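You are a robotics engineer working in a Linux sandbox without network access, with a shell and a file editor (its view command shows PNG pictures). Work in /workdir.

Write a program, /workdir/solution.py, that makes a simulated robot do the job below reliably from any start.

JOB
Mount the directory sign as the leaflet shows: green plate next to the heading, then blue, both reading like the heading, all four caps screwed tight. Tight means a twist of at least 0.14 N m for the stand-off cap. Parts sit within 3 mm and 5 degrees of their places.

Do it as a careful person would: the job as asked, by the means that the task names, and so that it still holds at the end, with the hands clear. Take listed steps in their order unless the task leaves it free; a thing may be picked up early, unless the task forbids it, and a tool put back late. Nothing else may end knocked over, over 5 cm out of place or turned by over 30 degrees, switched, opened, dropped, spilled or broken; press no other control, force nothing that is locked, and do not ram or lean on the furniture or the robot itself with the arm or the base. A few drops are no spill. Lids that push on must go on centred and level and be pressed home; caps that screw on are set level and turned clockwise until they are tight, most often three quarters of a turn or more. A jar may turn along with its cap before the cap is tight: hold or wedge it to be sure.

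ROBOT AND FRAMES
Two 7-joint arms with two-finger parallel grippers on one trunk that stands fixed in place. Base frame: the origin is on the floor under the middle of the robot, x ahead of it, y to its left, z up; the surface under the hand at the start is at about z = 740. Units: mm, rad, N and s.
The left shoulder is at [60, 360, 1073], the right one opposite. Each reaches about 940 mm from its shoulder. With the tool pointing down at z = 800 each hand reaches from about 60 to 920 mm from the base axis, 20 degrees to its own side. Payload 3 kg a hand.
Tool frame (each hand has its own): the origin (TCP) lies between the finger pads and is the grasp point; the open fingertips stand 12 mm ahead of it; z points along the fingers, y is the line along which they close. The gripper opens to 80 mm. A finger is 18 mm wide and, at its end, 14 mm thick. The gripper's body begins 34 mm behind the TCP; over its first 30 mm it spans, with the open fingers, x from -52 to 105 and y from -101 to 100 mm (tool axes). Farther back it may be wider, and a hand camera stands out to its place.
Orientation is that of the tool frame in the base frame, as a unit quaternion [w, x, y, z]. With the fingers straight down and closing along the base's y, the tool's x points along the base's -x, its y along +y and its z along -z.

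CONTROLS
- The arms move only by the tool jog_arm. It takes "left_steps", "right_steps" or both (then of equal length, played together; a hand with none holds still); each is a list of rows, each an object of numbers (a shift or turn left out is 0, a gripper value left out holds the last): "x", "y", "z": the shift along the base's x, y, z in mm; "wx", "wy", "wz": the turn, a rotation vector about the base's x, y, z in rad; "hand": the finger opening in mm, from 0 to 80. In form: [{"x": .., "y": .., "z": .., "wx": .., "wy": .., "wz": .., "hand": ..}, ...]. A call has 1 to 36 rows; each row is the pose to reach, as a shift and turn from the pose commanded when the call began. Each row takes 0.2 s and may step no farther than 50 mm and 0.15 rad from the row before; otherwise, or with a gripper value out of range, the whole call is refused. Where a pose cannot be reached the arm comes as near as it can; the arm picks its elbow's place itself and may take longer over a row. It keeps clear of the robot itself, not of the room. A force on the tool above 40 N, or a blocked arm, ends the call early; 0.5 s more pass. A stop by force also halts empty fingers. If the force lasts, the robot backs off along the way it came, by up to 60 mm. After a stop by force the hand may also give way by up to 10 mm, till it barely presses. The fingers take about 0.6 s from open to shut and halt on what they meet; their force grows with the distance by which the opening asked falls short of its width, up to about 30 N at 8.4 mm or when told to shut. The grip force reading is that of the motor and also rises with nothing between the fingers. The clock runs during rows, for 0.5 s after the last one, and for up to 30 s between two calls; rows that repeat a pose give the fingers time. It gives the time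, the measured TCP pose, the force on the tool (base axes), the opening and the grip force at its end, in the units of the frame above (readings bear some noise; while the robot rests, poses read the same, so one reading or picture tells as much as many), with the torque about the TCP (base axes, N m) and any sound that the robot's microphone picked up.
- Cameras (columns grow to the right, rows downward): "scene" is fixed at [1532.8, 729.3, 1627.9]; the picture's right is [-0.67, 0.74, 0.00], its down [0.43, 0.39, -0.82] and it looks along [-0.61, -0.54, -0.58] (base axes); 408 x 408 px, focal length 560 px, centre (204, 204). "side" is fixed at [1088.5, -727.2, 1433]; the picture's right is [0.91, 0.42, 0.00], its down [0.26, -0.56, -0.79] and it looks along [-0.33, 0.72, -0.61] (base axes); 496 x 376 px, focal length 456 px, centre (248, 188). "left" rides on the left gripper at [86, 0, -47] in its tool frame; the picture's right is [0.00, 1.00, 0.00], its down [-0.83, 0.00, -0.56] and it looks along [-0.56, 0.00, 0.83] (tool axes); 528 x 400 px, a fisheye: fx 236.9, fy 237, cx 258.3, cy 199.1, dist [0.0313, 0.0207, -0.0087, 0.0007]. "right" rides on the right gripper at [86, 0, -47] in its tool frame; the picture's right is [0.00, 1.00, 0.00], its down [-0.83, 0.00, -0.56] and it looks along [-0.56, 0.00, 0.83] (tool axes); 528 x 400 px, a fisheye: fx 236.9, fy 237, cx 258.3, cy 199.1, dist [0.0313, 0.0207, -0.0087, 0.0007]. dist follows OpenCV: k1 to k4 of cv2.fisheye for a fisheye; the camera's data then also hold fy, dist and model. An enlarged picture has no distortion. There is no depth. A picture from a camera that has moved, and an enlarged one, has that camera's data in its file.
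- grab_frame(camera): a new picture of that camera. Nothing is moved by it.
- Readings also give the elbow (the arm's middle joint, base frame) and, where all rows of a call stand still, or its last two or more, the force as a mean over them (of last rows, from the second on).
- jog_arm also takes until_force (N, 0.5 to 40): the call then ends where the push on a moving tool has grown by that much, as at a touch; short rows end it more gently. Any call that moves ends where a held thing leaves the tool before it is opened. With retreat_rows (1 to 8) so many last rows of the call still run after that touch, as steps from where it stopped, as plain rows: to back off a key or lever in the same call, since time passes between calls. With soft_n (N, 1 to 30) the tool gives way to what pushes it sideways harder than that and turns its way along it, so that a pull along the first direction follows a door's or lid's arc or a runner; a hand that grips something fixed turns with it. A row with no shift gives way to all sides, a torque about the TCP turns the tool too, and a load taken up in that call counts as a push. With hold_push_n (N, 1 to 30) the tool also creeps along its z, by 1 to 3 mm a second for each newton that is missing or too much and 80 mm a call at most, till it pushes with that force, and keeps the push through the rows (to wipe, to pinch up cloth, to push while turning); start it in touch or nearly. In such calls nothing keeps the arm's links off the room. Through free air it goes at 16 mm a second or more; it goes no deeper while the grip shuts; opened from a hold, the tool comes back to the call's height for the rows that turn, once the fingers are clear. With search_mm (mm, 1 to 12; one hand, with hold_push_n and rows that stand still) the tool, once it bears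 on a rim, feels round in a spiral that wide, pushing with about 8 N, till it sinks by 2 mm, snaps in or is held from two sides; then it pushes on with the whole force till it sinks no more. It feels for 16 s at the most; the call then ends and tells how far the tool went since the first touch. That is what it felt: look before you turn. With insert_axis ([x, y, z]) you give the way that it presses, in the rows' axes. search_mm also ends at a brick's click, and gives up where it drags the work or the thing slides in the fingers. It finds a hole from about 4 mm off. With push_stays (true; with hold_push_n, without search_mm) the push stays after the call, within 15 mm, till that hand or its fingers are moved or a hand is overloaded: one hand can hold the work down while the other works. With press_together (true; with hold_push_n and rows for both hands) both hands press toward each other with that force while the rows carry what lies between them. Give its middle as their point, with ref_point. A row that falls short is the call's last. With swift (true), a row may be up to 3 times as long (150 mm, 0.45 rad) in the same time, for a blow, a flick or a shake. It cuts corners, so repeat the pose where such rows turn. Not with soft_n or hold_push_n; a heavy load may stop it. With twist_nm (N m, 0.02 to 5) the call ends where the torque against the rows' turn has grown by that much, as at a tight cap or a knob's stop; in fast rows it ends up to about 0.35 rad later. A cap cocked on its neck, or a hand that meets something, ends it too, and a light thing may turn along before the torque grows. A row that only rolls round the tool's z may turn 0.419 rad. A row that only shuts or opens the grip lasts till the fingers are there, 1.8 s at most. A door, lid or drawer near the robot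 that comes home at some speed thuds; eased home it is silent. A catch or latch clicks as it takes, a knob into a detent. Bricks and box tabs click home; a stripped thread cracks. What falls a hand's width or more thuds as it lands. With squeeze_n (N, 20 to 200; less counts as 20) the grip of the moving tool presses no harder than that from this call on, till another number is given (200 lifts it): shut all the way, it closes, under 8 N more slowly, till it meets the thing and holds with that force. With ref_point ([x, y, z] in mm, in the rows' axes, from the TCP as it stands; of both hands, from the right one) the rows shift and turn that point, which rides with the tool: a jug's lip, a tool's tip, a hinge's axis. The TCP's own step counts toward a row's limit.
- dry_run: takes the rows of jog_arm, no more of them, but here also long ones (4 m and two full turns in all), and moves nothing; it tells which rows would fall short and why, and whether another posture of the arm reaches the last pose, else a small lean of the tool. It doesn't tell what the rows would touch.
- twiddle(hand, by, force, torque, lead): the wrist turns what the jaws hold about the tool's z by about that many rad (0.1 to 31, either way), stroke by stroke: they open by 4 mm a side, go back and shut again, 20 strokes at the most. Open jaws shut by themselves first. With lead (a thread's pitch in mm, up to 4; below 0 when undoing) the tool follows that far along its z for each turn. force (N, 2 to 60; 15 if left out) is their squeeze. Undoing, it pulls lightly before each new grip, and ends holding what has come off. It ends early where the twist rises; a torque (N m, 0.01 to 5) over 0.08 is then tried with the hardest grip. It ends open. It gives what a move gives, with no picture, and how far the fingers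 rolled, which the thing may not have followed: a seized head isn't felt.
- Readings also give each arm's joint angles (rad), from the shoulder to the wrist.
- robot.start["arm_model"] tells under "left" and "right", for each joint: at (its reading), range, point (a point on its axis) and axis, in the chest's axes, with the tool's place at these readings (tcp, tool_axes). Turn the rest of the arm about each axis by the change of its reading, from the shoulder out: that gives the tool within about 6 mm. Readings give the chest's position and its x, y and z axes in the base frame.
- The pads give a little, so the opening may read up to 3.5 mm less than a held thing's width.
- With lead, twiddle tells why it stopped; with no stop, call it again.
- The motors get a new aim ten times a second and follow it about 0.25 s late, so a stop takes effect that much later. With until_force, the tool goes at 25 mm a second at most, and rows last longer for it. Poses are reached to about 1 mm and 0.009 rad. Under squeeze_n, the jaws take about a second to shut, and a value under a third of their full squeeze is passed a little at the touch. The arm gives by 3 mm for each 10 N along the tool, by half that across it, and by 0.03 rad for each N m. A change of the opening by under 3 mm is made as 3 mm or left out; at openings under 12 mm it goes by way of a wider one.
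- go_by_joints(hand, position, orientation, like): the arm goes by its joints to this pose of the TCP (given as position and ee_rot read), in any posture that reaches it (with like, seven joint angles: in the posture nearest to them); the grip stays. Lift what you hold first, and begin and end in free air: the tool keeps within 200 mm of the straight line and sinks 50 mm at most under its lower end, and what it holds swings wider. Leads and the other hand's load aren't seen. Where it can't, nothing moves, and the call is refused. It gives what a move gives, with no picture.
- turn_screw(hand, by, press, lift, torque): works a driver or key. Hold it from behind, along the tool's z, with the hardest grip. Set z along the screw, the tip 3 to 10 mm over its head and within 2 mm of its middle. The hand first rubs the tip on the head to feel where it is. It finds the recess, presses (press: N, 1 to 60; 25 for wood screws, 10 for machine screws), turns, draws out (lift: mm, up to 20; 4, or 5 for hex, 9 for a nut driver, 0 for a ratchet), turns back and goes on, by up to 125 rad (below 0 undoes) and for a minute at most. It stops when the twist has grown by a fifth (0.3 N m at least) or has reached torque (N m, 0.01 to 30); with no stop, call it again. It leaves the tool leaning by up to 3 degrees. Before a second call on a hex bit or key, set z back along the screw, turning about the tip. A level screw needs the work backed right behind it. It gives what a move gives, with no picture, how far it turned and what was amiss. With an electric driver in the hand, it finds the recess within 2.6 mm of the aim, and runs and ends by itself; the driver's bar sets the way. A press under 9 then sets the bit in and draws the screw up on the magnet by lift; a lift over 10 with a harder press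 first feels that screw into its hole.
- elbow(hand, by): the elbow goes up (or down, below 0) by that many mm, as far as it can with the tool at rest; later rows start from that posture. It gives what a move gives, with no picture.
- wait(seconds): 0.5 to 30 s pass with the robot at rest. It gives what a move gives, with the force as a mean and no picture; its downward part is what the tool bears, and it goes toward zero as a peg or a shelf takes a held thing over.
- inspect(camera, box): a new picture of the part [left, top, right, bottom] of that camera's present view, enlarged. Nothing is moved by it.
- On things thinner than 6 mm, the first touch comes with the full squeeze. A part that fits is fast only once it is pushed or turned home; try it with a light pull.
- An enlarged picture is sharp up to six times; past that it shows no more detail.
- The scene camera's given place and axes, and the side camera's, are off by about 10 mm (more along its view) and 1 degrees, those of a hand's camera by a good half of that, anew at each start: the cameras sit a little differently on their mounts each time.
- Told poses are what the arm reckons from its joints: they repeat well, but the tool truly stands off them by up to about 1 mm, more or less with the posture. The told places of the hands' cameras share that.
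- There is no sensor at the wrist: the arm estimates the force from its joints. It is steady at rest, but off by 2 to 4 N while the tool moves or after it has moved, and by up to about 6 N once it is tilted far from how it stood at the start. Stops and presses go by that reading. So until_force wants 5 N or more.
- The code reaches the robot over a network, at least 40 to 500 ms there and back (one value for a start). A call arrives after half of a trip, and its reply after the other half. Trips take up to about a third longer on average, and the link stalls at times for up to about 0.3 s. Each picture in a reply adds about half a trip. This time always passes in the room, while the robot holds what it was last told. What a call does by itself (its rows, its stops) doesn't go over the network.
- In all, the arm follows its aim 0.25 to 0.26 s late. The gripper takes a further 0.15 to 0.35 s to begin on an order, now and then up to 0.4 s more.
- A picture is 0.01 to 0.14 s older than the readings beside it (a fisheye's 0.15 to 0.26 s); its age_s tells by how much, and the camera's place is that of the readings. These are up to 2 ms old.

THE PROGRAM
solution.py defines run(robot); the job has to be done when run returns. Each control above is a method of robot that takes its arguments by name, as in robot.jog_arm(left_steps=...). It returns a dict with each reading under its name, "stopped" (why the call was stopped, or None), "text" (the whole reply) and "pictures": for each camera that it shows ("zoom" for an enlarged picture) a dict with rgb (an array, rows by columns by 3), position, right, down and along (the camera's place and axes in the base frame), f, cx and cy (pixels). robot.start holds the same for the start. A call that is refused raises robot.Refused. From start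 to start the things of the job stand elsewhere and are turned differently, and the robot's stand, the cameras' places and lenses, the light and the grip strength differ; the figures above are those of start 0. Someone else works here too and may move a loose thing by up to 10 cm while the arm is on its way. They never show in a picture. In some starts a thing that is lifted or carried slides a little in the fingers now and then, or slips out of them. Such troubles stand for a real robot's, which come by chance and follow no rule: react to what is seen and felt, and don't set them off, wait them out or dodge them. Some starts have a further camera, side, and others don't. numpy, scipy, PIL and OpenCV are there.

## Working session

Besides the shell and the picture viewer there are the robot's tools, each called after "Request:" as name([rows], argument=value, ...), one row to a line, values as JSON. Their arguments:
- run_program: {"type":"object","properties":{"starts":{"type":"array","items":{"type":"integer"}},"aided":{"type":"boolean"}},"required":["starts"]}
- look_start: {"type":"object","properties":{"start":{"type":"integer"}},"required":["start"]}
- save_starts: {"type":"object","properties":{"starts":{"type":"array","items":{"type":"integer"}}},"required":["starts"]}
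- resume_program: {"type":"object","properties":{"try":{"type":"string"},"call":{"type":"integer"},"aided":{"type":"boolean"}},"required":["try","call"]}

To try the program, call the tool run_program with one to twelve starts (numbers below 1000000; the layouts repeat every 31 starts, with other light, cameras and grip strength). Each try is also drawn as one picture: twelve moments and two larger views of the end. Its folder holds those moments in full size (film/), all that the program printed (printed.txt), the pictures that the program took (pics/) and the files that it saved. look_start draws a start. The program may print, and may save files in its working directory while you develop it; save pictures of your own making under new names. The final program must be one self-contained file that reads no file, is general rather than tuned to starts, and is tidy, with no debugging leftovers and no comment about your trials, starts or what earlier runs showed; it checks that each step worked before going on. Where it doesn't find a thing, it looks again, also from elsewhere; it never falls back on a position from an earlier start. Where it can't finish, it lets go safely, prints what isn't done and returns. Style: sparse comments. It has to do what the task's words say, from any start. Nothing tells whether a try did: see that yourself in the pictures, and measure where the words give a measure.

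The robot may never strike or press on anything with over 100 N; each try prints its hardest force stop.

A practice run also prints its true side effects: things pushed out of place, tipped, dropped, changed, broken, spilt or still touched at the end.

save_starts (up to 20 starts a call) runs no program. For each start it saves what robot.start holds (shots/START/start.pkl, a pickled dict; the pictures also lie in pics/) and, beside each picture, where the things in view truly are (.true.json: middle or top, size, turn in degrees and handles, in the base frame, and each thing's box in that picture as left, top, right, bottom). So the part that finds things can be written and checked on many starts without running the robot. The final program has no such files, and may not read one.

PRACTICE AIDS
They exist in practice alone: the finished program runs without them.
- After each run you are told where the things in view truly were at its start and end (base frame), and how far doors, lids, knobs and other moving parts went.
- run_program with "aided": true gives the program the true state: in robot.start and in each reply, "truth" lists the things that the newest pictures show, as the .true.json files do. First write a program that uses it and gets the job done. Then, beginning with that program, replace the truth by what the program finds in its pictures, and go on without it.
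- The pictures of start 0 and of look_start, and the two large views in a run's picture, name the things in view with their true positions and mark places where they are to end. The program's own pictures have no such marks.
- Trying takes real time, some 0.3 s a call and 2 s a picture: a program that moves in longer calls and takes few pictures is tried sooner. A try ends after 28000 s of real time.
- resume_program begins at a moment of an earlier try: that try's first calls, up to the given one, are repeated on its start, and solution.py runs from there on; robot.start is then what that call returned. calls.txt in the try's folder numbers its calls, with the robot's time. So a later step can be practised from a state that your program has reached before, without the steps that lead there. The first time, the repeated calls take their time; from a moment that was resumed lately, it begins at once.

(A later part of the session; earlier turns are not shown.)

```bash
cd /workdir && cat src/p8_job.py
```

```text
# ---------------------------------------------------------------- the job

TRIES = 9
PITCH = 1.0
CAP_SET = STUD_TOP - 4
SURVEY_STOPS = [(480, 200), (610, 200), (740, 200)]
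NUDGES = [(0, 0), (1.2, 0), (-1.2, 0), (0, 0), (0, 1.1), (0, -1.1), (2.3, 0), (-2.3, 0)]


class Job:
    def __init__(self, robot):
        self.world = World()
        link = Link(robot)
        self.arms = [Arm(link, self.world, name) for name in ("left", "right")]
        self.active = self.arms[0]
        self.surveys, self.overview = 0, []
        self.places, self.way_back = [], None

    def move(self, arm, pose, opening=None):
        for other in self.arms:
            if other is not arm:
                other.park()
        self.active = arm
        arm.travel(pose, opening)

    def by_nearness(self, point):
        return sorted(self.arms, key=lambda arm: apart(point, arm.shoulder) - 120 * (arm is self.active))

    def go_and_see(self, point, height, arms=None, along=0 * X):
        """Brings a camera to see a point from about that height of the hand, if possible along a direction."""
        arm = self.active
        if (arm in (arms or self.arms) and not along.any() and arm.has_in_view(arm.pose, point)
                and point[2] + 25 < arm.pose[0][2]
                and np.linalg.norm(arm.camera(arm.pose).eye - point) < 1.3 * (height + 50 - point[2]) + 20):
            return arm
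        for extra, arm in product((0, 60, 150), arms or self.by_nearness(point)):
            found = [(cost - 60 * abs(unit(arm.camera(pose).eye - point) @ along), pose)
                     for cost, pose in lookouts(arm, point, height + extra)]
            if found:
                self.move(arm, min(found, key=lambda option: option[0])[1])
                return arm
        raise Unreachable("no camera can be brought to look there")

    # Finding

    def survey(self):
        """Looks the table over, from other standpoints each time, and finds the large things."""
        world, overview = self.world, {}
        aside = 35 * level(2.4 * self.surveys) * (self.surveys > 0)
        self.surveys += 1
        for arm in sorted(self.arms, key=lambda arm: arm is not self.active):
            overview[arm] = []
            for x, y in SURVEY_STOPS:
                self.move(arm, (np.array([x, arm.side * y, HIGH]) + aside, tool_axes(0)), 80)
                overview[arm].append(arm.frame())
        views = self.overview = sum(overview.values(), [])
        world.panel = find_panel(views, world.panel)
        world.leaflet = find_leaflet(views, world.panel)
        if not all(arm.calibrated for arm in self.arms):
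            for arm in reversed(overview):
                self.calibrate(arm, overview[arm])
            world.leaflet, world.leaflet_margin = find_leaflet(views, world.panel), 6
        world.boards = find_boards(views)

    def calibrate(self, arm, overview):
        world, near = self.world, []
        options = [(lookouts(arm, world.stud(index), STUD_TOP + 40), index) for index in range(4)]
        found, index = max(options, key=lambda o: len(o[0]) - 0.03 * apart(world.stud(o[1]), arm.shoulder))
        if not found:
            raise Miss(f"the {arm.name} camera cannot be brought near the panel")
        for _, pose in found[len(found) // 6], found[len(found) // 2], found[-1 - len(found) // 6]:
            self.move(arm, pose)
            near += [arm.frame(), arm.zoom(world.stud(index, STUD_TOP - 15), 35)]
        arm.mount, world.panel = fit_mount(overview, near, world.panel)
        arm.calibrated = True
        for view in overview:
            view.correct(arm.mount)

    def find_plates(self):
        world, views = self.world, self.overview
        world.plates = {name: turn_to_read(views, find_plate(views, name), name)
                        for name in PLATE_ROW if name not in world.mounted}
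        if world.boards and world.plates and world.rack is None:
            world.rack = min(world.boards, key=lambda board: apart(board[0], world.plates["blue"][0]))

    def find_parts(self):
        """Keeps the barrels and caps that are still in their places and looks for the others."""
        world = self.world
        for view in self.overview:
            view.blockers = [world.leaflet_face()] + [((centre, np.eye(3)), np.array([radius, radius, height / 2]))
                                                      for centre, radius, height in world.posts()]
        blobs = find_blobs(self.overview, world.floor, world.likelihood)
        world.parts = [part for part in world.parts if any(apart(part.centre, spot) < 12 for spot in blobs)]
        wanted = 8 - sum(map(len, world.filled.values()))
        del blobs[wanted + 14:]
        while blobs and len(world.parts) < wanted:
            likely = range(min(wanted - len(world.parts), len(blobs)))
            spot = blobs.pop(min(likely, key=lambda i: apart(blobs[i], self.active.pose[0])))
            if all(apart(spot, part.centre) > 14 for part in world.parts):
                with suppress(Unreachable):
                    self.identify(spot, (BARREL, CAP))

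    def identify(self, spot, kinds):
        world = self.world
        part = find_part(self.go_and_see(spot, 885 + 45 * (self.surveys % 2)).zoom(spot, 28), spot, kinds, world.floor)
        if part and abs(part.axis[2]) < 0.7:
            # From the side, a cap's ends look alike, and so do a barrel and a mere strip.
            view = self.go_and_see(part.centre, 830, along=part.axis).zoom(part.centre, 24)
            part = find_part(view, part.centre, kinds, world.floor)
        taken = [other.centre for other in world.parts] + [world.stud(index) for index in range(4)]
        if part and all(apart(part.centre, place) > 9 for place in taken):
            world.parts.append(part)
        else:
            world.empty_spots.append(spot)

    def measure_panel(self, arm):
        """Measures the panel at both ends."""
        world, views = self.world, []
        for side in (-1, 1):
            ends = to_world(world.panel, [[side * STUD_SPAN, row, 15] for row in (RULE_ROW, PLATE_ROW["blue"])])
            views.append(self.go_and_see(ends.mean(0), 890, [arm]).zoom(ends, 25))
            views[-1].blockers = [(world.plate_seat(name), PLATE_HALF - 0.2) for name in world.mounted]
        floors = [world.stud_floor(index) for index in range(4)]
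        shifts = [best_shift(view, panel_outline(world.panel, floors, view.eye), 12)[0] for view in views]
        fits = [fit_flat(views, shifted(world.panel, shift), lambda frame, eye: panel_outline(frame, floors, eye), FINE)
                for shift in (0, *shifts, np.mean(shifts, 0))]
        panel, share = max(fits, key=lambda fit: fit[1])
        if share < 0.5:
            raise Miss("the panel is not where it was")
        world.panel = panel

    def sees_on_stud(self, kind, index):
        """Whether a barrel or cap sits level on that stud. This is noted, and the panel's place corrected by it."""
        world = self.world
        centre = world.stud(index, (PANEL_TOP if kind is BARREL else PLATE_TOP + 1.5) + kind.height / 2)
        view = self.go_and_see(centre, 830).zoom(centre, 20)
        if kind is BARREL:
            view.blockers = [((world.stud(index, STUD_TOP - 6), np.eye(3)), np.array([STUD_RADIUS, STUD_RADIUS, 6]))]
        part = best_part(view, [Part(kind, centre, Z)], 9, [2, 2, 2, 0.1, 0.1, 0.1])
        if part is None or apart(part.centre, centre) > 8 or abs(part.centre[2] - centre[2]) > 4 or part.tilt > 0.15:
            world.filled[kind].discard(index)
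            return False
        world.filled[kind].add(index)
        world.panel = shifted(world.panel, at_height(fit_part(view, part, [1, 1, 1, 0, 0, 0]).centre - centre, 0))
        return True

    def sees_mounted(self, name):
        seat = self.world.plate_seat(name)
        view = self.go_and_see(seat[0], 930, along=Z).zoom(to_world(seat, corners(PLATE_HALF)), 12)
        plate, share = fit_plate([view], seat, [2, 2, 3, 0.03, 0.03, 0.01], (10, 7, 5, 3, 2))
        ends = [[-STUD_SPAN, 0, 0], [STUD_SPAN, 0, 0]]
        return share > 0.55 and np.abs(to_world(plate, ends) - to_world(seat, ends)).max() < 3.5

    # Handling

    def close_on(self, grasp):
        arm = grasp.arm
        arm.glide(backed_off(grasp.pose, 24))
        if arm.lower(grasp.pose) > 2.5 and arm.lower(grasp.pose) > 2.5:
            arm.give_up(grasp.pose, "met something on its way down")
        arm.grip(grasp.width)

    def pick(self, grasp, part):
        """Takes a part, unless from close by it is seen to stand otherwise than the grasp was made for."""
        arm, world = grasp.arm, self.world
        self.move(arm, backed_off(grasp.pose, 45), grasp.opening)
        seen = find_part(arm.zoom(part.centre, 24), part.centre, [part.kind], world.floor)
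        world.parts.remove(part)
        if seen is None:
            raise Miss(f"the {part.kind.name} is not where it was")
        spin = swing(part.axis, seen.axis * (np.sign(seen.axis @ part.axis) if part.kind is BARREL else 1))
        if np.linalg.norm(spin) > 0.15 or np.linalg.norm(seen.centre - part.centre) > 5:
            world.parts.append(seen)
            return False
        grasp.pose = seen.centre + turn(spin) @ (grasp.pose[0] - part.centre), turn(spin) @ grasp.pose[1]
        self.close_on(grasp)
        arm.load = seen.seen_from(arm.pose)
        arm.rise(30)
        return True

    def look_in_hand(self, arm, *also):
        expected = arm.load.placed(arm.pose)
        view = arm.zoom([expected.centre, *also], 18)
        arm.load = find_held(view, expected).seen_from(arm.pose)
        return view

    def set_down(self, arm, takers):
        near = arm.pose[0]
        for _ in range(3):
            pose = set_down_pose(arm, arm.load, takers, near)
            if pose is None:
                raise Miss(f"there is no free spot for the {arm.load.kind.name}")
            self.move(arm, backed_off(pose, 35))
            before, near = arm.load, pose[0]
            with suppress(Miss):
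                self.look_in_hand(arm)
            if np.linalg.norm(arm.load.centre - before.centre) < 2 and abs(arm.load.axis @ before.axis) > 0.99:
                break
        arm.lower(shifted(pose, -3.5 * Z))
        part = arm.load.placed(arm.pose)
        arm.release(arm.width + PLAY)
        arm.glide(backed_off(arm.pose, 45))
        self.identify(part.centre, [part.kind])

    def shift_part(self, parts, takers):
        """Stands one of the parts more upright, where a taker can lift it along its axis; gives whether one could be."""
        options = []
        for arm, part in product(self.arms, parts):
            for grasp in part_grasps(arm, part, PITCHES)[:60:1 if part.tilt > 0.8 else 6]:
                tilt, _ = landing(part.seen_from(grasp.pose))
                way = min(apart(part.centre, taker.shoulder) for taker in takers)
                options.append((grasp.cost + 60 * tilt + 0.02 * way, grasp, part))
        for _, grasp, part in sorted(options, key=lambda option: option[0])[:6]:
            if set_down_pose(grasp.arm, part.seen_from(grasp.pose), takers, part.centre) is not None:
                if self.pick(grasp, part):
                    self.set_down(grasp.arm, takers)
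                return True
        return False

    def clear_panel(self, margin):
        """Moves loose parts off the panel and off the table round it."""
        world = self.world
        for part in list(world.parts):
            if world.floor(part.centre) != BOARD_TOP and within(world.panel, part.centre, PANEL_HALF + margin):
                self.shift_part([part], self.arms)

    def fetch(self, kind, index):
        """Takes a part along its axis, with an arm that can work at the stud."""
        world = self.world
        takers = stud_workers(self.arms, index)
        for count in range(8):
            parts = [part for part in world.parts if part.kind is kind]
            options = [(grasp, part) for arm, part in product(takers, parts) if part.tilt < 0.6
                       for grasp in part_grasps(arm, part, [0])[:1] if grasp.cost < 18 + 8 * count]
            if not options:
                if self.shift_part(parts, takers):
                    continue
                world.parts = [part for part in world.parts if part not in parts]
                raise Miss(f"no {kind.name} is found within reach")
            grasp, part = min(options, key=lambda o: o[0].cost + 10 * (o[0].arm is not self.active)
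                              + 0.01 * apart(o[1].centre, world.stud(index)))
            if self.pick(grasp, part):
                return grasp.arm
        raise Miss(f"no {kind.name} could be stood upright")

    def lower_into_place(self, arm, pose_for, look, depth):
        """Lowers the load over something of that depth; if it bears on top, looks again and tries beside it."""
        for nudge in NUDGES:
            for _ in range(3):
                self.move(arm, pose_for(depth + 19))
                look()
                if mismatch(arm.pose, pose_for(depth + 19)) < 5:
                    break
            aside = arm.pose[1][:, :2] @ nudge * [1, 1, 0]
            arm.glide(shifted(pose_for(depth + 5), aside))
            arm.lower(shifted(pose_for(-2), aside))
            if arm.pose[0][2] - pose_for(0)[0][2] < 0.3 * depth:
                return
        raise Miss("what is held does not go down")

    def slip_over_stud(self, arm, index, yaws, seat):
        """Sets the held part on a stud, with its foot at the height seat and the hand at one of the yaws."""
        world, now = self.world, arm.coordinates(arm.pose)[5]
        upright = tool_axes(min(yaws, key=lambda yaw: abs(yaw - now)))

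        def pose_for(height):
            axes = turn(swing(upright @ arm.load.axis, Z)) @ upright
            return world.stud(index, seat + height) - axes @ arm.load.foot, axes

        def look():
            tip = world.stud(index)
            view = self.look_in_hand(arm, tip - 10 * Z)
            world.panel = shifted(world.panel, find_stud(view, tip, world.stud_floor(index)) - tip)

        if world.mounted:
            # A cap is carried along its plate, so that it cannot fall into the gaps beside it.
            end = np.sign(to_local(world.panel, arm.pose[0])[0]) * STUD_SPAN - STUDS[index][0]
            over_end = shifted(pose_for(STUD_TOP - seat + 19), end * world.panel[1][:, 0])
            if arm.cost(over_end, arm.opening, world.obstacles()) < 8:
                with suppress(Unreachable):
                    self.move(arm, over_end)
        self.lower_into_place(arm, pose_for, look, STUD_TOP - seat)

    def lay_plate(self, arm, seat):
        def pose_for(height):
            return compose(shifted(seat, height * Z), relative(arm.load[1], (0 * Z, np.eye(3))))

        def look():
            name, held = arm.load
            plate = measure_plate(arm.frame(), compose(arm.pose, held), [4, 1, 2, 0.02, 0.1, 0.02], (20, 14, 9, 6, 4, 3))
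            arm.load = name, relative(arm.pose, plate)

        self.lower_into_place(arm, pose_for, look, STUD_TOP - BARREL_TOP)
        arm.release(arm.width + 8)
        arm.rise(50)

    # The steps of the leaflet

    def draw_panel_near(self):
        """Slides the panel by a stud until the next place of work is within reach."""
        world = self.world
        for _ in range(8):
            if not within_reach(self.arms, self.places[0]):
                self.clear_panel(75)
            if within_reach(self.arms, self.places[0]):
                return
            grasp, index, shift = plan_drag(self.arms, self.places)
            arm, tip = grasp.arm, world.stud(index)
            self.move(arm, backed_off(grasp.pose, 40), grasp.opening)
            grasp.pose = shifted(grasp.pose, find_stud(arm.zoom(tip - 12 * Z, 22), tip, world.stud_floor(index)) - tip)
            self.close_on(grasp)
            arm.glide(shifted(arm.pose, shift), pace=8)
            arm.release(grasp.opening)
            arm.rise(40)
            self.survey()
        raise Miss("the panel is out of reach")

    def mount_barrel(self, index):
        self.draw_panel_near()
        arm = self.fetch(BARREL, index)
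        self.slip_over_stud(arm, index, turning_range(arm, index)[2:-2], PANEL_TOP + 2)
        arm.release(arm.width + PLAY)
        arm.rise(50)

    def mount_plate(self, name):
        self.clear_panel(0)
        self.draw_panel_near()
        world, grasp = self.world, plate_grasp(self.arms, name)
        arm = grasp.arm
        self.measure_panel(arm)
        self.move(arm, backed_off(grasp.pose, 80), grasp.opening)
        plate = measure_plate(arm.frame(), world.plates[name], [4, 4, 2, 0.05, 0.02, 0.03], (12, 8, 5, 3, 2))
        grasp.pose = compose(plate, relative(world.plates[name], grasp.pose))
        self.close_on(grasp)
        del world.plates[name]
        self.way_back, arm.load = plate, (name, relative(arm.pose, plate))
        arm.rise(45)
        self.lay_plate(arm, world.plate_seat(name))

    def mount_cap(self, index):
        self.draw_panel_near()
        if index not in self.world.filled[CAP]:
            arm = self.fetch(CAP, index)
            self.slip_over_stud(arm, index, turning_range(arm, index)[5:], CAP_SET)
            centre, arm.load = arm.load.placed(arm.pose).centre, None
            hold = relative((centre, np.eye(3)), arm.pose)
            arm.follow([compose((centre, turn(-angle * Z)), hold) for angle in np.linspace(0.125, 1.25, 10)])
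            arm.release(arm.width + PLAY)
            arm.rise(25)
        self.tighten(index)

    def tighten(self, index):
        """Screws a cap down stroke by stroke, until the hardest grip slips on it."""
        world = self.world
        ranges = {arm: turning_range(arm, index) for arm in self.arms}
        arm = max(ranges, key=lambda arm: len(ranges[arm]) + 6 * (arm is self.active and len(ranges[arm]) > 5))
        yaws, turned, stops = ranges[arm], 1.0, 0
        if len(yaws) < 6:
            raise Miss("the cap is out of reach")
        self.move(arm, (world.stud(index, CAP_SET + GRIP_HEIGHT + 25), tool_axes(yaws[-1])), 2 * CAP.radius + PLAY)
        if not self.sees_on_stud(CAP, index):
            raise Miss("the cap is not on its stud")
        for _ in range(40):
            foot = max(CAP_SET - PITCH * turned / (2 * np.pi), PLATE_TOP)
            start = world.stud(index, foot + GRIP_HEIGHT), tool_axes(yaws[-1])
            if arm.pose[0][2] > start[0][2] + 5:
                arm.lower(start)
            arm.glide(start)
            arm.grip(2 * CAP.radius)
            # The twist reading is rough: early stops only hint that the cap may be home.
            if stops >= 2 or turned > 23:
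                stops = 0
                if arm.slips_round():
                    world.tight.add(index)
            else:
                sweep = yaws[-1] - yaws[0]
                stroke = arm.roll(sweep, PITCH * sweep / (2 * np.pi) * (foot > PLATE_TOP), twist_nm=0.25)
                turned, stops = turned + stroke, (stops + 1) * (stroke < 1)
            arm.release(2 * CAP.radius + PLAY)
            if index in world.tight:
                return arm.rise(25)
            arm.roll(arm.coordinates(arm.pose)[5] - yaws[-1])
        raise Miss("the cap does not get tight")

    # Trying and trying again

    def let_go(self):
        """Puts down what is held, opens the fingers and lifts them clear."""
        arm = self.active
        if arm.load is not None:
            try:
                arm.rise(max(STUD_TOP + 35 - arm.pose[0][2], 5))
                if isinstance(arm.load, Part):
                    return self.set_down(arm, self.arms)
                return self.lay_plate(arm, self.way_back)
            except Miss as miss:
                print(f"Trouble in putting down: {miss}.")
        arm.release(min(arm.opening + 12, 80))
        arm.glide(backed_off(arm.pose, max(STUD_TOP + 45 - arm.pose[0][2], 5)))

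    def attempt(self, task, action, done):
        """Does a step and checks it. After a miss, everything is looked for anew."""
        for count in range(TRIES):
            try:
                if count:
                    self.let_go()
                if count or not self.surveys:
                    self.survey()
                    if count and done():
                        return
                    self.find_plates()
                    self.find_parts()
                action()
                if done():
                    return
                raise Miss("it is not seen to be done")
            except Miss as miss:
                print(f"Trouble in {task}: {miss}.")
        raise Stuck(task)

    def run(self):
        world = self.world
        self.attempt("finding the things", lambda: None, lambda: len(world.parts) > 2)
        # The nearest studs are capped last: till then the panel can be moved by them.
        order = sorted(range(4), key=lambda index: min(apart(world.stud(index), arm.shoulder) for arm in self.arms))
        self.places = [*order, *PLATE_ROW, *order[::-1]]
        for index in order:
            self.attempt("mounting a barrel", lambda: self.mount_barrel(index), lambda: self.sees_on_stud(BARREL, index))
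            del self.places[0]
        for name in PLATE_ROW:
            self.attempt(f"mounting the {name} plate", lambda: self.mount_plate(name), lambda: self.sees_mounted(name))
            world.plates.pop(name, None)
            world.mounted.append(name)
            del self.places[0]
        for index in order[::-1]:
            self.attempt("screwing on a cap", lambda: self.mount_cap(index),
                         lambda: self.sees_on_stud(CAP, index) and index in world.tight)
            del self.places[0]

    def unfinished(self):
        world = self.world
        counts = [(4 - len(world.filled[BARREL]), "barrels not mounted"), (4 - len(world.tight), "caps not tight")]
        return ([f"{count} {what}" for count, what in counts if count]
                + [f"the {name} plate not mounted" for name in PLATE_ROW if name not in world.mounted])


def run(robot):
    job = Job(robot)
    try:
        job.run()
    except Stuck as step:
        print(f"Gave up {step}.")
        with suppress(Miss):
            job.let_go()
    for arm in job.arms:
        with suppress(Miss):
            arm.park()
    print("Not done: " + ", ".join(job.unfinished()) + "." if job.unfinished() else "The sign is mounted.")
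```

```bash
cd /workdir && cat src/p1_base.py src/p5_world.py
```

```text
"""Mounts the directory sign in the leaflet's order: barrels, green plate, blue plate, caps.

Units are mm, rad, N and s, in the robot's base frame. A frame is a pair (origin, axes).
"""
from contextlib import suppress
from dataclasses import dataclass
from itertools import groupby, product

import cv2
import numpy as np
from scipy.optimize import least_squares
from scipy.spatial.transform import Rotation

X, Y, Z = np.eye(3)

TABLE = 740.0
BOARD_TOP = TABLE + 6
RAIL_TOP = TABLE + 18
PANEL_TOP = TABLE + 16.8
BARREL_TOP = PANEL_TOP + 20
PLATE_TOP = BARREL_TOP + 5
STUD_TOP = PANEL_TOP + 32

BOARD_HALF = np.array([150.0, 125.0])
RAIL_SPAN, RAIL_HALF = 80.0, np.array([5.0, 92.0])
PANEL_HALF = np.array([140.0, 98.0])
PLATE_HALF = np.array([125.0, 27.0, 2.5])
RULE_ROW, RULE_HALF = 58.0, np.array([125.0, 1.2])
STUD_SPAN, STUD_RADIUS = 108.0, 3.0
PLATE_ROW = {"green": 18.0, "blue": -58.0}
ARROW_SIDE = {"green": 1, "blue": -1}
STUDS = [np.array([side * STUD_SPAN, row, 0]) for row in PLATE_ROW.values() for side in (-1, 1)]
LEAFLET_HALF, LEAFLET_HEIGHT, LEAFLET_LEAN, LEAFLET_DEPTH = 210.0, 265.0, 135.0, 193.0


@dataclass(frozen=True)
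class Kind:
    name: str
    radius: float
    height: float
    bevels: tuple
    bore: float


BARREL = Kind("barrel", 9.5, 20.0, (0.5, 0.5), 3.5)
CAP = Kind("cap", 10.85, 14.0, (0.5, 1.05), 3.2)


class Miss(Exception):
    """A step did not work out and may be tried again."""


class Unreachable(Miss):
    """A move was not begun, for lack of reach or room."""


class Stuck(Exception):
    """A step did not work out in several tries."""


def unit(v):
    return v / np.linalg.norm(v, axis=-1, keepdims=True)


def turn(rotvec):
    return cv2.Rodrigues(np.asarray(rotvec, float))[0]


def rotvec(R):
    return Rotation.from_matrix(R).as_rotvec()


def swing(a, b):
    """The shortest turn that takes the direction a to b."""
    normal = np.cross(a, b)
    sine = np.linalg.norm(normal)
    return normal / sine * np.arctan2(sine, a @ b) if sine > 1e-9 else np.pi * X * (a @ b < 0)


def wrap(angle):
    return (angle + np.pi) % (2 * np.pi) - np.pi


def heading(v):
    return np.arctan2(v[1], v[0])


def level(angle):
    return np.array([np.cos(angle), np.sin(angle), 0.0])


def at_height(p, z):
    return np.array([p[0], p[1], z])


def apart(a, b):
    return np.hypot(a[0] - b[0], a[1] - b[1])


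def flat_frame(x, y, yaw, z):
    return np.array([x, y, z], float), turn(yaw * Z)


def to_world(frame, points):
    return frame[0] + np.asarray(points) @ frame[1].T


def to_local(frame, points):
    return (np.asarray(points) - frame[0]) @ frame[1]


def compose(frame, inner):
    return to_world(frame, inner[0]), frame[1] @ inner[1]


def relative(frame, outer):
    return to_local(frame, outer[0]), frame[1].T @ outer[1]


def shifted(frame, by):
    return frame[0] + by, frame[1]


def nudged(frame, x):
    """The frame after a shift x[:3] and a turn x[3:6], both along its own axes."""
    return compose(frame, (x[:3], turn(x[3:6])))


def step_between(a, b):
    """The shift and turn, in the base's axes, from one frame to another."""
    return np.r_[b[0] - a[0], rotvec(b[1] @ a[1].T)]


def stepped(frame, step):
    return frame[0] + step[:3], turn(step[3:]) @ frame[1]


def mismatch(a, b, lever=100):
    return np.linalg.norm(step_between(a, b) * [1, 1, 1, lever, lever, lever])


def grid(*axes):
    return np.stack(np.meshgrid(*axes, indexing="ij"), -1).reshape(-1, len(axes)).astype(float)


def corners(half):
    return grid(*[(-h, h) for h in half])


def crosses_box(eye, points, low, high):
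    """Whether the lines of sight from eye to the points pass through a box."""
    ray = points - eye
    ray = np.where(np.abs(ray) < 1e-9, 1e-9, ray)
    a, b = (np.asarray(low) - eye) / ray, (np.asarray(high) - eye) / ray
    enter, leave = np.minimum(a, b).max(-1), np.maximum(a, b).min(-1)
    return (enter < leave) & (enter < 1) & (leave > 0)


@dataclass(eq=False)
class Part:
    """A barrel or cap; a cap's axis points from its bore to its closed top."""
    kind: Kind
    centre: np.ndarray
    axis: np.ndarray

    @property
    def tilt(self):
        return np.arccos(np.clip(self.axis[2], -1, 1))

    @property
    def foot(self):
        return self.centre - self.axis * self.kind.height / 2

    @property
    def half_height(self):
        return self.kind.height / 2 * abs(self.axis[2]) + self.kind.radius * np.sin(self.tilt)

    def placed(self, frame):
        return Part(self.kind, to_world(frame, self.centre), frame[1] @ self.axis)

    def seen_from(self, frame):
        return Part(self.kind, to_local(frame, self.centre), self.axis @ frame[1])


# ---------------------------------------------------------------- what is known of the table

DIRECTIONS = unit(np.delete(grid(*[(-1, 0, 1)] * 3), 13, 0))
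SLAB_WEIGHT = 5


def hull(frame, points):
    """Planes round some points; the greatest distance from a plane is at most that from their hull."""
    faces = DIRECTIONS @ frame[1].T
    return np.c_[faces, -(to_world(frame, points) @ faces.T).max(0)]


def cylinder_hull(centre, axis, radius, height):
    rims = [radius * level(a) + z * Z for a in np.arange(8) * np.pi / 4 for z in (-height / 2, height / 2)]
    return hull((centre, turn(swing(Z, axis))), rims)


def within(frame, points, half):
    return np.all(np.abs(to_local(frame, points)[..., :2]) < half[:2], -1)


def slab(top, half, thickness):
    return shifted(top, -thickness / 2 * Z), np.r_[half, thickness / 2]


class Obstacles:
    """Gives the room left round spheres. Slabs may be passed closely, so room to them counts several times."""

    def __init__(self, slabs, hulls):
        self.planes = np.array([hull(frame, corners(half)) for frame, half in slabs] + hulls, np.float32)
        self.planes = self.planes.reshape(-1, len(DIRECTIONS), 4)
        self.weights = np.array([SLAB_WEIGHT] * len(slabs) + [1] * len(hulls))

    def distances(self, points):
        return (self.planes @ np.c_[points, np.ones(len(points))].T.astype(np.float32)).max(1)

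    def room(self, spheres):
        to_table = SLAB_WEIGHT * (spheres[:, 2] - spheres[:, 3] - TABLE)
        return np.vstack([to_table, (self.distances(spheres[:, :3]) - spheres[:, 3]) * self.weights[:, None]]).min()


class World:
    def __init__(self):
        self.panel = self.leaflet = self.rack = None
        self.leaflet_margin = 25
        self.boards, self.parts = [], []
        self.plates = {}
        self.mounted = []
        self.filled = {BARREL: set(), CAP: set()}
        self.tight = set()
        self.lost_at, self.empty_spots = None, []

    def stud(self, index, z=STUD_TOP):
        return at_height(to_world(self.panel, STUDS[index]), z)

    def stud_floor(self, index):
        if list(PLATE_ROW)[index // 2] in self.mounted:
            return PLATE_TOP
        return BARREL_TOP if index in self.filled[BARREL] else PANEL_TOP

    def plate_seat(self, name):
        return compose(self.panel, flat_frame(0, PLATE_ROW[name], 0, BARREL_TOP + PLATE_HALF[2] - PANEL_TOP))

    def leaflet_face(self):
        middle = np.array([-LEAFLET_LEAN, 0, LEAFLET_HEIGHT]) / 2
        frame = compose(self.leaflet, (middle, turn(swing(Z, unit(middle)))))
        return frame, np.array([1, LEAFLET_HALF + 8, np.linalg.norm(middle)])

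    def sides(self):
        """How far the work's own space reaches to the right and to the left."""
        edges = [to_world(board, corners(np.r_[BOARD_HALF, 0]))[:, 1] for board in self.boards]
        edges = np.concatenate([*edges, self.panel[0][1] + np.array([-390, 390])])
        return edges.min() - 190, edges.max() + 190

    def posts(self):
        """Each stud with what sits on it, as an upright cylinder: centre, radius and height."""
        sizes = [(CAP.radius, 43) if index in self.filled[BARREL] else (STUD_RADIUS, 33) for index in range(4)]
        return [(self.stud(index, PANEL_TOP + height / 2), radius, height) for index, (radius, height) in enumerate(sizes)]

    def slabs(self, skip=None):
        slabs = [slab(board, BOARD_HALF, BOARD_TOP - TABLE) for board in self.boards]
        if self.rack is not None:
            slabs += [slab(compose(self.rack, flat_frame(side * RAIL_SPAN, 0, 0, RAIL_TOP - BOARD_TOP)), RAIL_HALF, 12)
                      for side in (-1, 1)]
        if self.panel is not None and skip != "panel":
            slabs.append(slab(self.panel, PANEL_HALF, PANEL_TOP - TABLE))
            slabs += [(self.plate_seat(name), PLATE_HALF) for name in self.mounted]
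        return slabs + [(frame, PLATE_HALF) for name, frame in self.plates.items() if name != skip]

    def obstacles(self, skip=None):
        """All but skip, which is a part, a stud's index, a plate's name or the panel."""
        hulls = [cylinder_hull(p.centre, p.axis, p.kind.radius, p.kind.height) for p in self.parts if p is not skip]
        if self.panel is not None and skip != "panel":
            hulls += [cylinder_hull(centre, Z, radius, height)
                      for index, (centre, radius, height) in enumerate(self.posts()) if index != skip]
        if self.boards:
            hulls += [hull((0 * Z, np.eye(3)), grid((250, 1200), (y, 2 * y), (TABLE, TABLE + 270))) for y in self.sides()]
        if self.leaflet is not None:
            face, _ = self.leaflet_face()
            side = [[0, 0, 0], [-LEAFLET_LEAN, 0, LEAFLET_HEIGHT], [-LEAFLET_DEPTH, 0, 0]]
            points = to_world(self.leaflet, np.vstack([side + sign * LEAFLET_HALF * Y for sign in (-1, 1)]))
            hulls.append(hull(face, to_local(face, points)) - [0, 0, 0, self.leaflet_margin])
        return Obstacles(self.slabs(skip), hulls)

    def floor(self, points):
        height = np.full(np.shape(points)[:-1], TABLE)
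        for frame, half in self.slabs():
            height = np.where(within(frame, points, half), np.maximum(height, frame[0][2] + half[2]), height)
        return height

    def likelihood(self, points):
        """How likely it is that a blob there is a loose barrel or cap."""
        def on(frame, half):
            return within(frame, points, np.asarray(half))

        def near(spot, radius):
            return apart(points.T, spot).T < radius

        middle = np.mean([board[0] for board in self.boards] + [self.panel[0]], 0)
        right, left = self.sides()
        doubt = [(points[..., 1] < right + 30) | (points[..., 1] > left - 30),
                 on(shifted(self.leaflet, -200 * self.leaflet[1][:, 0]), [204, LEAFLET_HALF + 4]),
                 0.7 * ~on((middle, np.eye(3)), [360, 480]), 0.6 * on(self.panel, PANEL_HALF),
                 0.85 * on(compose(self.panel, flat_frame(0, 76, 0, 0)), [75, 14])]
        doubt += [0.9 * on(frame, PLATE_HALF + 8) for frame in self.plates.values()]
        doubt += [0.8 * on(self.plate_seat(name), PLATE_HALF) for name in self.mounted]
        if self.rack is not None:
            beyond = (points[..., 1] - self.rack[0][1]) * np.sign(self.rack[0][1] - self.panel[0][1]) > 0
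            doubt.append(0.8 * (beyond | on(self.rack, BOARD_HALF + 6)))
        doubt += [near(self.stud(index), 9) for index in range(4)]
        doubt += [0.55 * near(corner, 17) for frame, half in self.slabs()
                  for corner in to_world(frame, corners(half * [1, 1, 0] - [4, 4, 0]))[::2]]
        likelihood = 1 - np.max(doubt, 0)
        for spot in self.empty_spots:
            likelihood *= 1 - 0.6 * near(spot, 14)
        if self.lost_at is not None:
            likelihood *= 1 + 3 * np.exp(-(apart(points.T, self.lost_at).T / 110) ** 2)
        return likelihood

    def free_spots(self):
        """Level places with room round them, on or between the boards."""
        middle = np.mean([board[0] for board in self.boards] or [self.panel[0]], 0)
        spots = np.vstack([at_height(middle, 0) + grid(np.arange(-165, 166, 15), np.arange(-405, 406, 15), [0])]
                          + [to_world(self.plate_seat(name), grid(range(-60, 61, 15), [0], [0])) for name in self.mounted])
        ring = np.array([20 * level(angle) for angle in np.arange(12) * np.pi / 6])
        spots[:, 2] = self.floor(spots)
        even = (self.floor(spots[:, None] + ring) == spots[:, 2:]).all(1)
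        spots = spots[even & ((spots[:, 2] < RAIL_TOP) | np.isclose(spots[:, 2], PLATE_TOP))]
        obstacles = self.obstacles()
        return spots[obstacles.distances(spots + 10 * Z)[obstacles.weights == 1].min(0) > 38]
```

```bash
cd /workdir && cat src/p6_arm.py; cat mk; cat sub.py
```

```text
# ---------------------------------------------------------------- the arms

UPPER_ARM, FOREARM, ELBOW_OFFSET, WRIST_OFFSET, WRIST_HEIGHT = 326.6, 392.8, 82.5, 88.0, 207.0
WRIST_NEAR, WRIST_REACH, UPRIGHT_REACH = 260.0, 716.0, 790.0
LINK_MARGIN = 14
SPIN_MIDDLE, SPIN_RANGE = 0.785, 2.862
HIGH = 1075.0
WAY_HEIGHTS = (805, 830, 870, 920, 990, HIGH)
SQUEEZE = 34
PLAY = 11
CAP_FLAT, RIPPLE = np.pi / 5, 0.08
YAWS = np.radians(range(-180, 180, 15))


def tool_axes(yaw):
    """Fingers down; at yaw 0 the camera is on the robot's side of them."""
    return turn(yaw * Z) @ np.diag([-1.0, 1.0, -1.0])


def hand_spheres(opening):
    finger = np.vstack([grid((-7, 0, 7), (3, 7, 12), (10, 2, -6), [3]), grid((-5, 5), (9, 14), [-18], [7]),
                        [[0, 18, -28, 13]]]) + [0, opening / 2, 0, 0]
    return np.vstack([finger, finger * [1, -1, 1, 1],
                      grid((-22, 22), range(-92, 93, 23), (-44, -68, -92), [13]),
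                      grid((-42, 55, 78, 100), (-8, 8), (-44, -66), [13]),
                      grid([0], [0], (-130, -170, -210, -250), [56])])


def placed_spheres(frame, spheres):
    return np.c_[to_world(frame, spheres[:, :3]), spheres[:, 3]]


class Link:
    """The robot and its latest readings."""

    def __init__(self, robot):
        self.robot, self.state = robot, robot.start

    def call(self, control, **arguments):
        try:
            reply = getattr(self.robot, control)(**arguments)
        except self.robot.Refused as refusal:
            raise Miss(f"{control} was refused: {refusal}") from refusal
        if "left_position" in reply:
            self.state = reply
        return reply


class Arm:
    def __init__(self, link, world, name):
        self.link, self.world, self.name = link, world, name
        self.side = 1 if name == "left" else -1
        self.shoulder = np.add(link.state["chest position"], link.state["arm_model"][name]["point"][0])
        self.sample_picture = link.state["pictures"][name]
        self.lens = relative(self.pose, told_frame(self.sample_picture))
        self.mount, self.calibrated = np.zeros(6), False
        self.load, self.width = None, 0.0
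        self.aim, self.setbacks = self.pose, []

    def reading(self, key):
        return np.array(self.link.state[f"{self.name}_{key}"], float)

    @property
    def pose(self):
        return self.reading("position"), Rotation.from_quat(np.roll(self.reading("ee_rot"), -1)).as_matrix()

    @property
    def opening(self):
        return float(self.reading("opening"))

    # Geometry

    def coordinates(self, pose):
        """Position, lean and a yaw that is counted on from the middle of the last joint's range."""
        lean = swing(-Z, pose[1][:, 2])
        yaw = heading(-(turn(-lean) @ pose[1])[:, 0])
        middle = self.middle_yaw(pose[0])
        return np.r_[pose[0], lean[:2], middle + wrap(yaw - middle)]

    def middle_yaw(self, point):
        return heading(point - self.shoulder) - self.side * SPIN_MIDDLE

    def posture(self, pose):
        """With the elbow up: the wrist's distance from the shoulder, the last joint's slack, the arm as spheres."""
        z = pose[1][:, 2]
        flange = pose[0] - WRIST_HEIGHT * z
        forearm = unit(unit(flange - self.shoulder) - 0.6 * Z)
        for _ in range(4):
            out = unit(forearm - z * (forearm @ z))
            wrist = flange - WRIST_OFFSET * out
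            span = np.linalg.norm(wrist - self.shoulder)
            along = (wrist - self.shoulder) / span
            up = unit(Z - along * along[2])
            run = np.clip((UPPER_ARM ** 2 - FOREARM ** 2 + span ** 2) / (2 * span), -UPPER_ARM, UPPER_ARM)
            rise = np.sqrt(UPPER_ARM ** 2 - run ** 2)
            slope = np.arctan2(rise, span - run) + np.arcsin(ELBOW_OFFSET / FOREARM)
            forearm = along * np.cos(slope) - up * np.sin(slope)
        spin = np.arctan2(np.cross(out, pose[1][:, 0]) @ z, -out @ pose[1][:, 0])
        slack = SPIN_RANGE - max(abs(wrap(spin + self.side * SPIN_MIDDLE)),
                                 abs(self.coordinates(pose)[5] - self.middle_yaw(pose[0])))
        if forearm @ z > 0.988 or out @ along < 0.3:
            slack = -1
        across, elbow = np.cross(z, out), self.shoulder + run * along + rise * up
        spheres = [[*(wrist - back * forearm + aside * across), radius] for back, aside, radius in
                   [(320, 0, 65), (240, 0, 65), (160, 0, 65), (80, 0, 62), (0, 0, 60),
                    (0, 80, 54), (0, -80, 54), (100, 70, 46), (100, -70, 46)]]
        spheres += [[*(elbow + share * (end - elbow) + aside * across), radius] for end, share, aside, radius in
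                    [(wrist, 0, 52, 59), (wrist, 0, -52, 59), (wrist, 0, 0, 59), (wrist, 0.2, 0, 60), (wrist, 0.4, 0, 54),
                     (self.shoulder, 0.2, 0, 56), (self.shoulder, 0.4, 0, 56)]]
        return span, slack, np.array(spheres), elbow

    def load_spheres(self):
        if self.load is None:
            return np.zeros((0, 4))
        if isinstance(self.load, Part):
            return np.array([[*self.load.centre, 13]])
        return placed_spheres(self.load[1], grid(np.linspace(-123, 123, 15), (-25, 0, 25), [0], [4]))

    def cost(self, pose, opening, obstacles):
        """0 for an easy pose, more for a cramped one, infinite for one that is out of reach or touches something."""
        span, slack, links, _ = self.posture(pose)
        if not WRIST_NEAR < span < WRIST_REACH or slack < 0.25:
            return np.inf
        hand_room, link_room = obstacles.room(placed_spheres(pose, hand_spheres(opening))), obstacles.room(links)
        if hand_room < 2 or link_room < -LINK_MARGIN:
            return np.inf
        strain = 25 * max(0.6 - slack, 0) + 0.05 * max(span - 670, 0) + 0.7 * max(span - 707, 0)
        return max(10 - min(hand_room, link_room), 0) + 2 * max(2 - link_room, 0) + strain

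    def path(self, poses):
        frames = []
        stops = [self.coordinates(pose) for pose in poses]
        pace = 33 if self.load is None else 20
        for a, b in zip(stops, stops[1:]):
            count = int(max(np.linalg.norm((b - a)[:3]) / pace, np.linalg.norm((b - a)[3:]) / 0.115) + 0.95)
            frames += [(c[:3], turn([*c[3:5], 0]) @ tool_axes(c[5])) for c in np.linspace(a, b, count + 1)[1:]]
        return frames or [poses[-1]]

    def route(self, goal, opening):
        """The lowest free way to the goal: up, if need be out from the leaflet, across and down."""
        obstacles = self.world.obstacles()
        hand = np.vstack([hand_spheres(opening), self.load_spheres()])

        def margins(pose):
            span, slack, links, _ = self.posture(pose)
            room = obstacles.room(np.vstack([placed_spheres(pose, hand), links]))
            return np.array([room, WRIST_REACH + 1 - span, span + 10 - WRIST_NEAR, 20 * (slack - 0.2)])

        start = self.pose
        least = np.minimum([10, 0, 0, 0], np.minimum(margins(start), np.maximum(margins(goal), [-LINK_MARGIN, -3, -3, -3])) - 1)
        out = 0 * X if self.world.leaflet is None else self.world.leaflet[1][:, 0]
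        top = max(start[0][2], goal[0][2])
        ways = grid(WAY_HEIGHTS[self.load is None:], (0, 50, 110), (0, 1)) if out.any() else [(HIGH, 0, 1)]
        for height, stand_off, over in sorted(ways, key=lambda way: way[0] + 0.5 * way[1] + way[2]):
            ends = [(at_height(p, max(height, top if over else p[2])), R) for p, R in (start, goal)]
            between = [shifted(end, out * max(stand_off + 60 - (end[0] - self.world.leaflet[0]) @ out, 0))
                       for end in ends] if stand_off else []
            frames = self.path([start, ends[0], *between, ends[1], goal])
            if all((margins(frame) >= least).all() for frame in frames):
                return frames
        raise Unreachable(f"the {self.name} arm has no free way")

    # Moving

    def jog(self, steps, opening=None, closed_rows=0, **options):
        """Runs rows of shift and turn; gives whether the call was stopped."""
        rows = [dict(zip(("x", "y", "z", "wx", "wy", "wz"), map(float, step))) for step in steps]
        if opening is not None:
            rows[closed_rows:] = [dict(row, hand=float(opening)) for row in rows[closed_rows:]]
        stopped = self.link.call("jog_arm", **{f"{self.name}_steps": rows}, **options)["stopped"]
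        # Rows count from the commanded pose, round which the measured one scatters.
        aim = stepped(self.aim, steps[-1])
        share = 1 if stopped or mismatch(aim, self.pose) > 2.5 else 0.25
        self.aim = stepped(aim, share * step_between(aim, self.pose))
        if self.load is not None and (self.opening < self.width - 4 or "left the tool" in (stopped or "")):
            self.load, self.world.lost_at = None, self.pose[0]
            raise Miss("what was held has slipped out")
        return bool(stopped)

    def follow(self, frames, opening=None):
        """Ends with rows that stand still, so that the next picture is one of the arm at rest."""
        for first in range(0, len(frames), 24):
            steps = [step_between(self.aim, frame) for frame in frames[first:first + 24]]
            if self.jog(steps + 2 * steps[-1:], opening):
                self.give_up(frames[-1], "was stopped on its way")

    def glide(self, goal, pace=20, **options):
        """Goes straight; gives whether the call was stopped."""
        step = step_between(self.aim, goal)
        count = int(max(np.linalg.norm(step[:3]) / pace, np.linalg.norm(step[3:]) / 0.1)) + 1
        return self.jog(np.linspace(0 * step, step, min(count, 36) + 1)[1:], **options)

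    def travel(self, goal, opening=None):
        self.follow(self.route(goal, max(self.opening, opening or 0)), opening)
        if np.linalg.norm(self.reading("elbow") - self.posture(self.pose)[3]) > 70:
            self.link.call("elbow", hand=self.name, by=200)
        if mismatch(self.pose, goal) > 8:
            self.give_up(goal, "fell short of its goal")

    def give_up(self, goal, why):
        self.setbacks.append(goal)
        raise Miss(f"the {self.name} arm {why}")

    def lower(self, goal):
        """Goes gently to the goal or to a touch; gives how far it stayed short."""
        self.glide(goal, pace=5, until_force=7)
        return np.linalg.norm(goal[0] - self.pose[0])

    def rise(self, by=40):
        self.glide(shifted(self.aim, by * Z))

    def park(self):
        home = np.array([420, self.side * 450, HIGH + 15]), tool_axes(0)
        if np.linalg.norm(home[0] - self.pose[0]) > 10:
            self.travel(home)

    def grip(self, width):
        self.jog([np.zeros(6)], 0, squeeze_n=SQUEEZE)
        self.width = self.opening
        if not width - 3.5 < self.width < width + 2.5:
            self.release(width + 12)
            raise Miss("the fingers did not close on the thing as expected")

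    def release(self, opening):
        self.load = None
        self.jog([np.zeros(6)], opening)

    def roll(self, angle, sink=0.0, **options):
        """Turns the tool about its own axis, clockwise from above if the angle is positive; gives how far it went."""
        before = self.coordinates(self.pose)[5]
        step = np.r_[-sink * Z, angle * self.pose[1][:, 2]]
        self.jog(np.linspace(0 * step, step, int(abs(angle) / 0.4) + 2)[1:], **options)
        return before - self.coordinates(self.pose)[5]

    def slips_round(self):
        """Turns slowly on a gripped cap; gives whether it held, so that the fingers rode over two of its flats."""
        openings = []
        for _ in range(12):
            self.roll(CAP_FLAT / 6)
            openings.append(self.opening)
        first, second = np.fft.rfft(np.reshape(openings, (2, 6)))[:, 1] / 3
        return (first * second.conjugate()).real > RIPPLE ** 2

    # Looking

    def camera(self, pose):
        return Camera(self.sample_picture, compose(pose, self.lens), pose, self.opening, self.mount)

    def has_in_view(self, pose, point):
        camera = self.camera(pose)
        camera.blockers = [self.world.leaflet_face()]
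        return camera.sees(point + 14 * DIRECTIONS, 30).all() and abs(camera.pixels(point)[0] - camera.middle[0]) < 150

    def frame(self):
        picture = self.link.call("grab_frame", camera=self.name)["pictures"][self.name]
        return View(picture, self.pose, self.opening, self.mount)

    def zoom(self, points, margin):
        camera = self.camera(self.pose)
        q = camera.pixels((np.reshape(points, (-1, 1, 3)) + margin * DIRECTIONS).reshape(-1, 3))
        half = np.clip(np.ptp(q, axis=0).max() / 2, 44, 150)
        middle = np.clip((q.min(0) + q.max(0)) / 2, half, camera.size - half)
        box = [int(v) for v in np.r_[middle - half, middle + half]]
        picture = self.link.call("inspect", camera=self.name, box=box)["pictures"]["zoom"]
        return View(picture, self.pose, self.opening, self.mount)


#!/bin/sh
# mk: final build; mk d: with logging
cat src/p*.py > solution.py
[ "$1" = d ] && cat dbg.py >> solution.py
[ -n "$2" ] && cat $2 >> solution.py
python3 -m py_compile solution.py && wc -l solution.py
def sub(p,a,b):
    import glob
    p=glob.glob(f'/workdir/src/{p}*.py')[0] if len(p)==2 else p
    s=open(p).read(); assert s.count(a)==1,(p,a,s.count(a)); open(p,'w').write(s.replace(a,b))
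def cut(p,a,b,new):
    import glob
    p=glob.glob(f'/workdir/src/{p}*.py')[0] if len(p)==2 else p
    s=open(p).read(); assert s.count(a)==1,(p,a,s.count(a)); i=s.index(a); j=s.index(b,i+1) if b else len(s)
    open(p,'w').write(s[:i]+new+s[j:])
```

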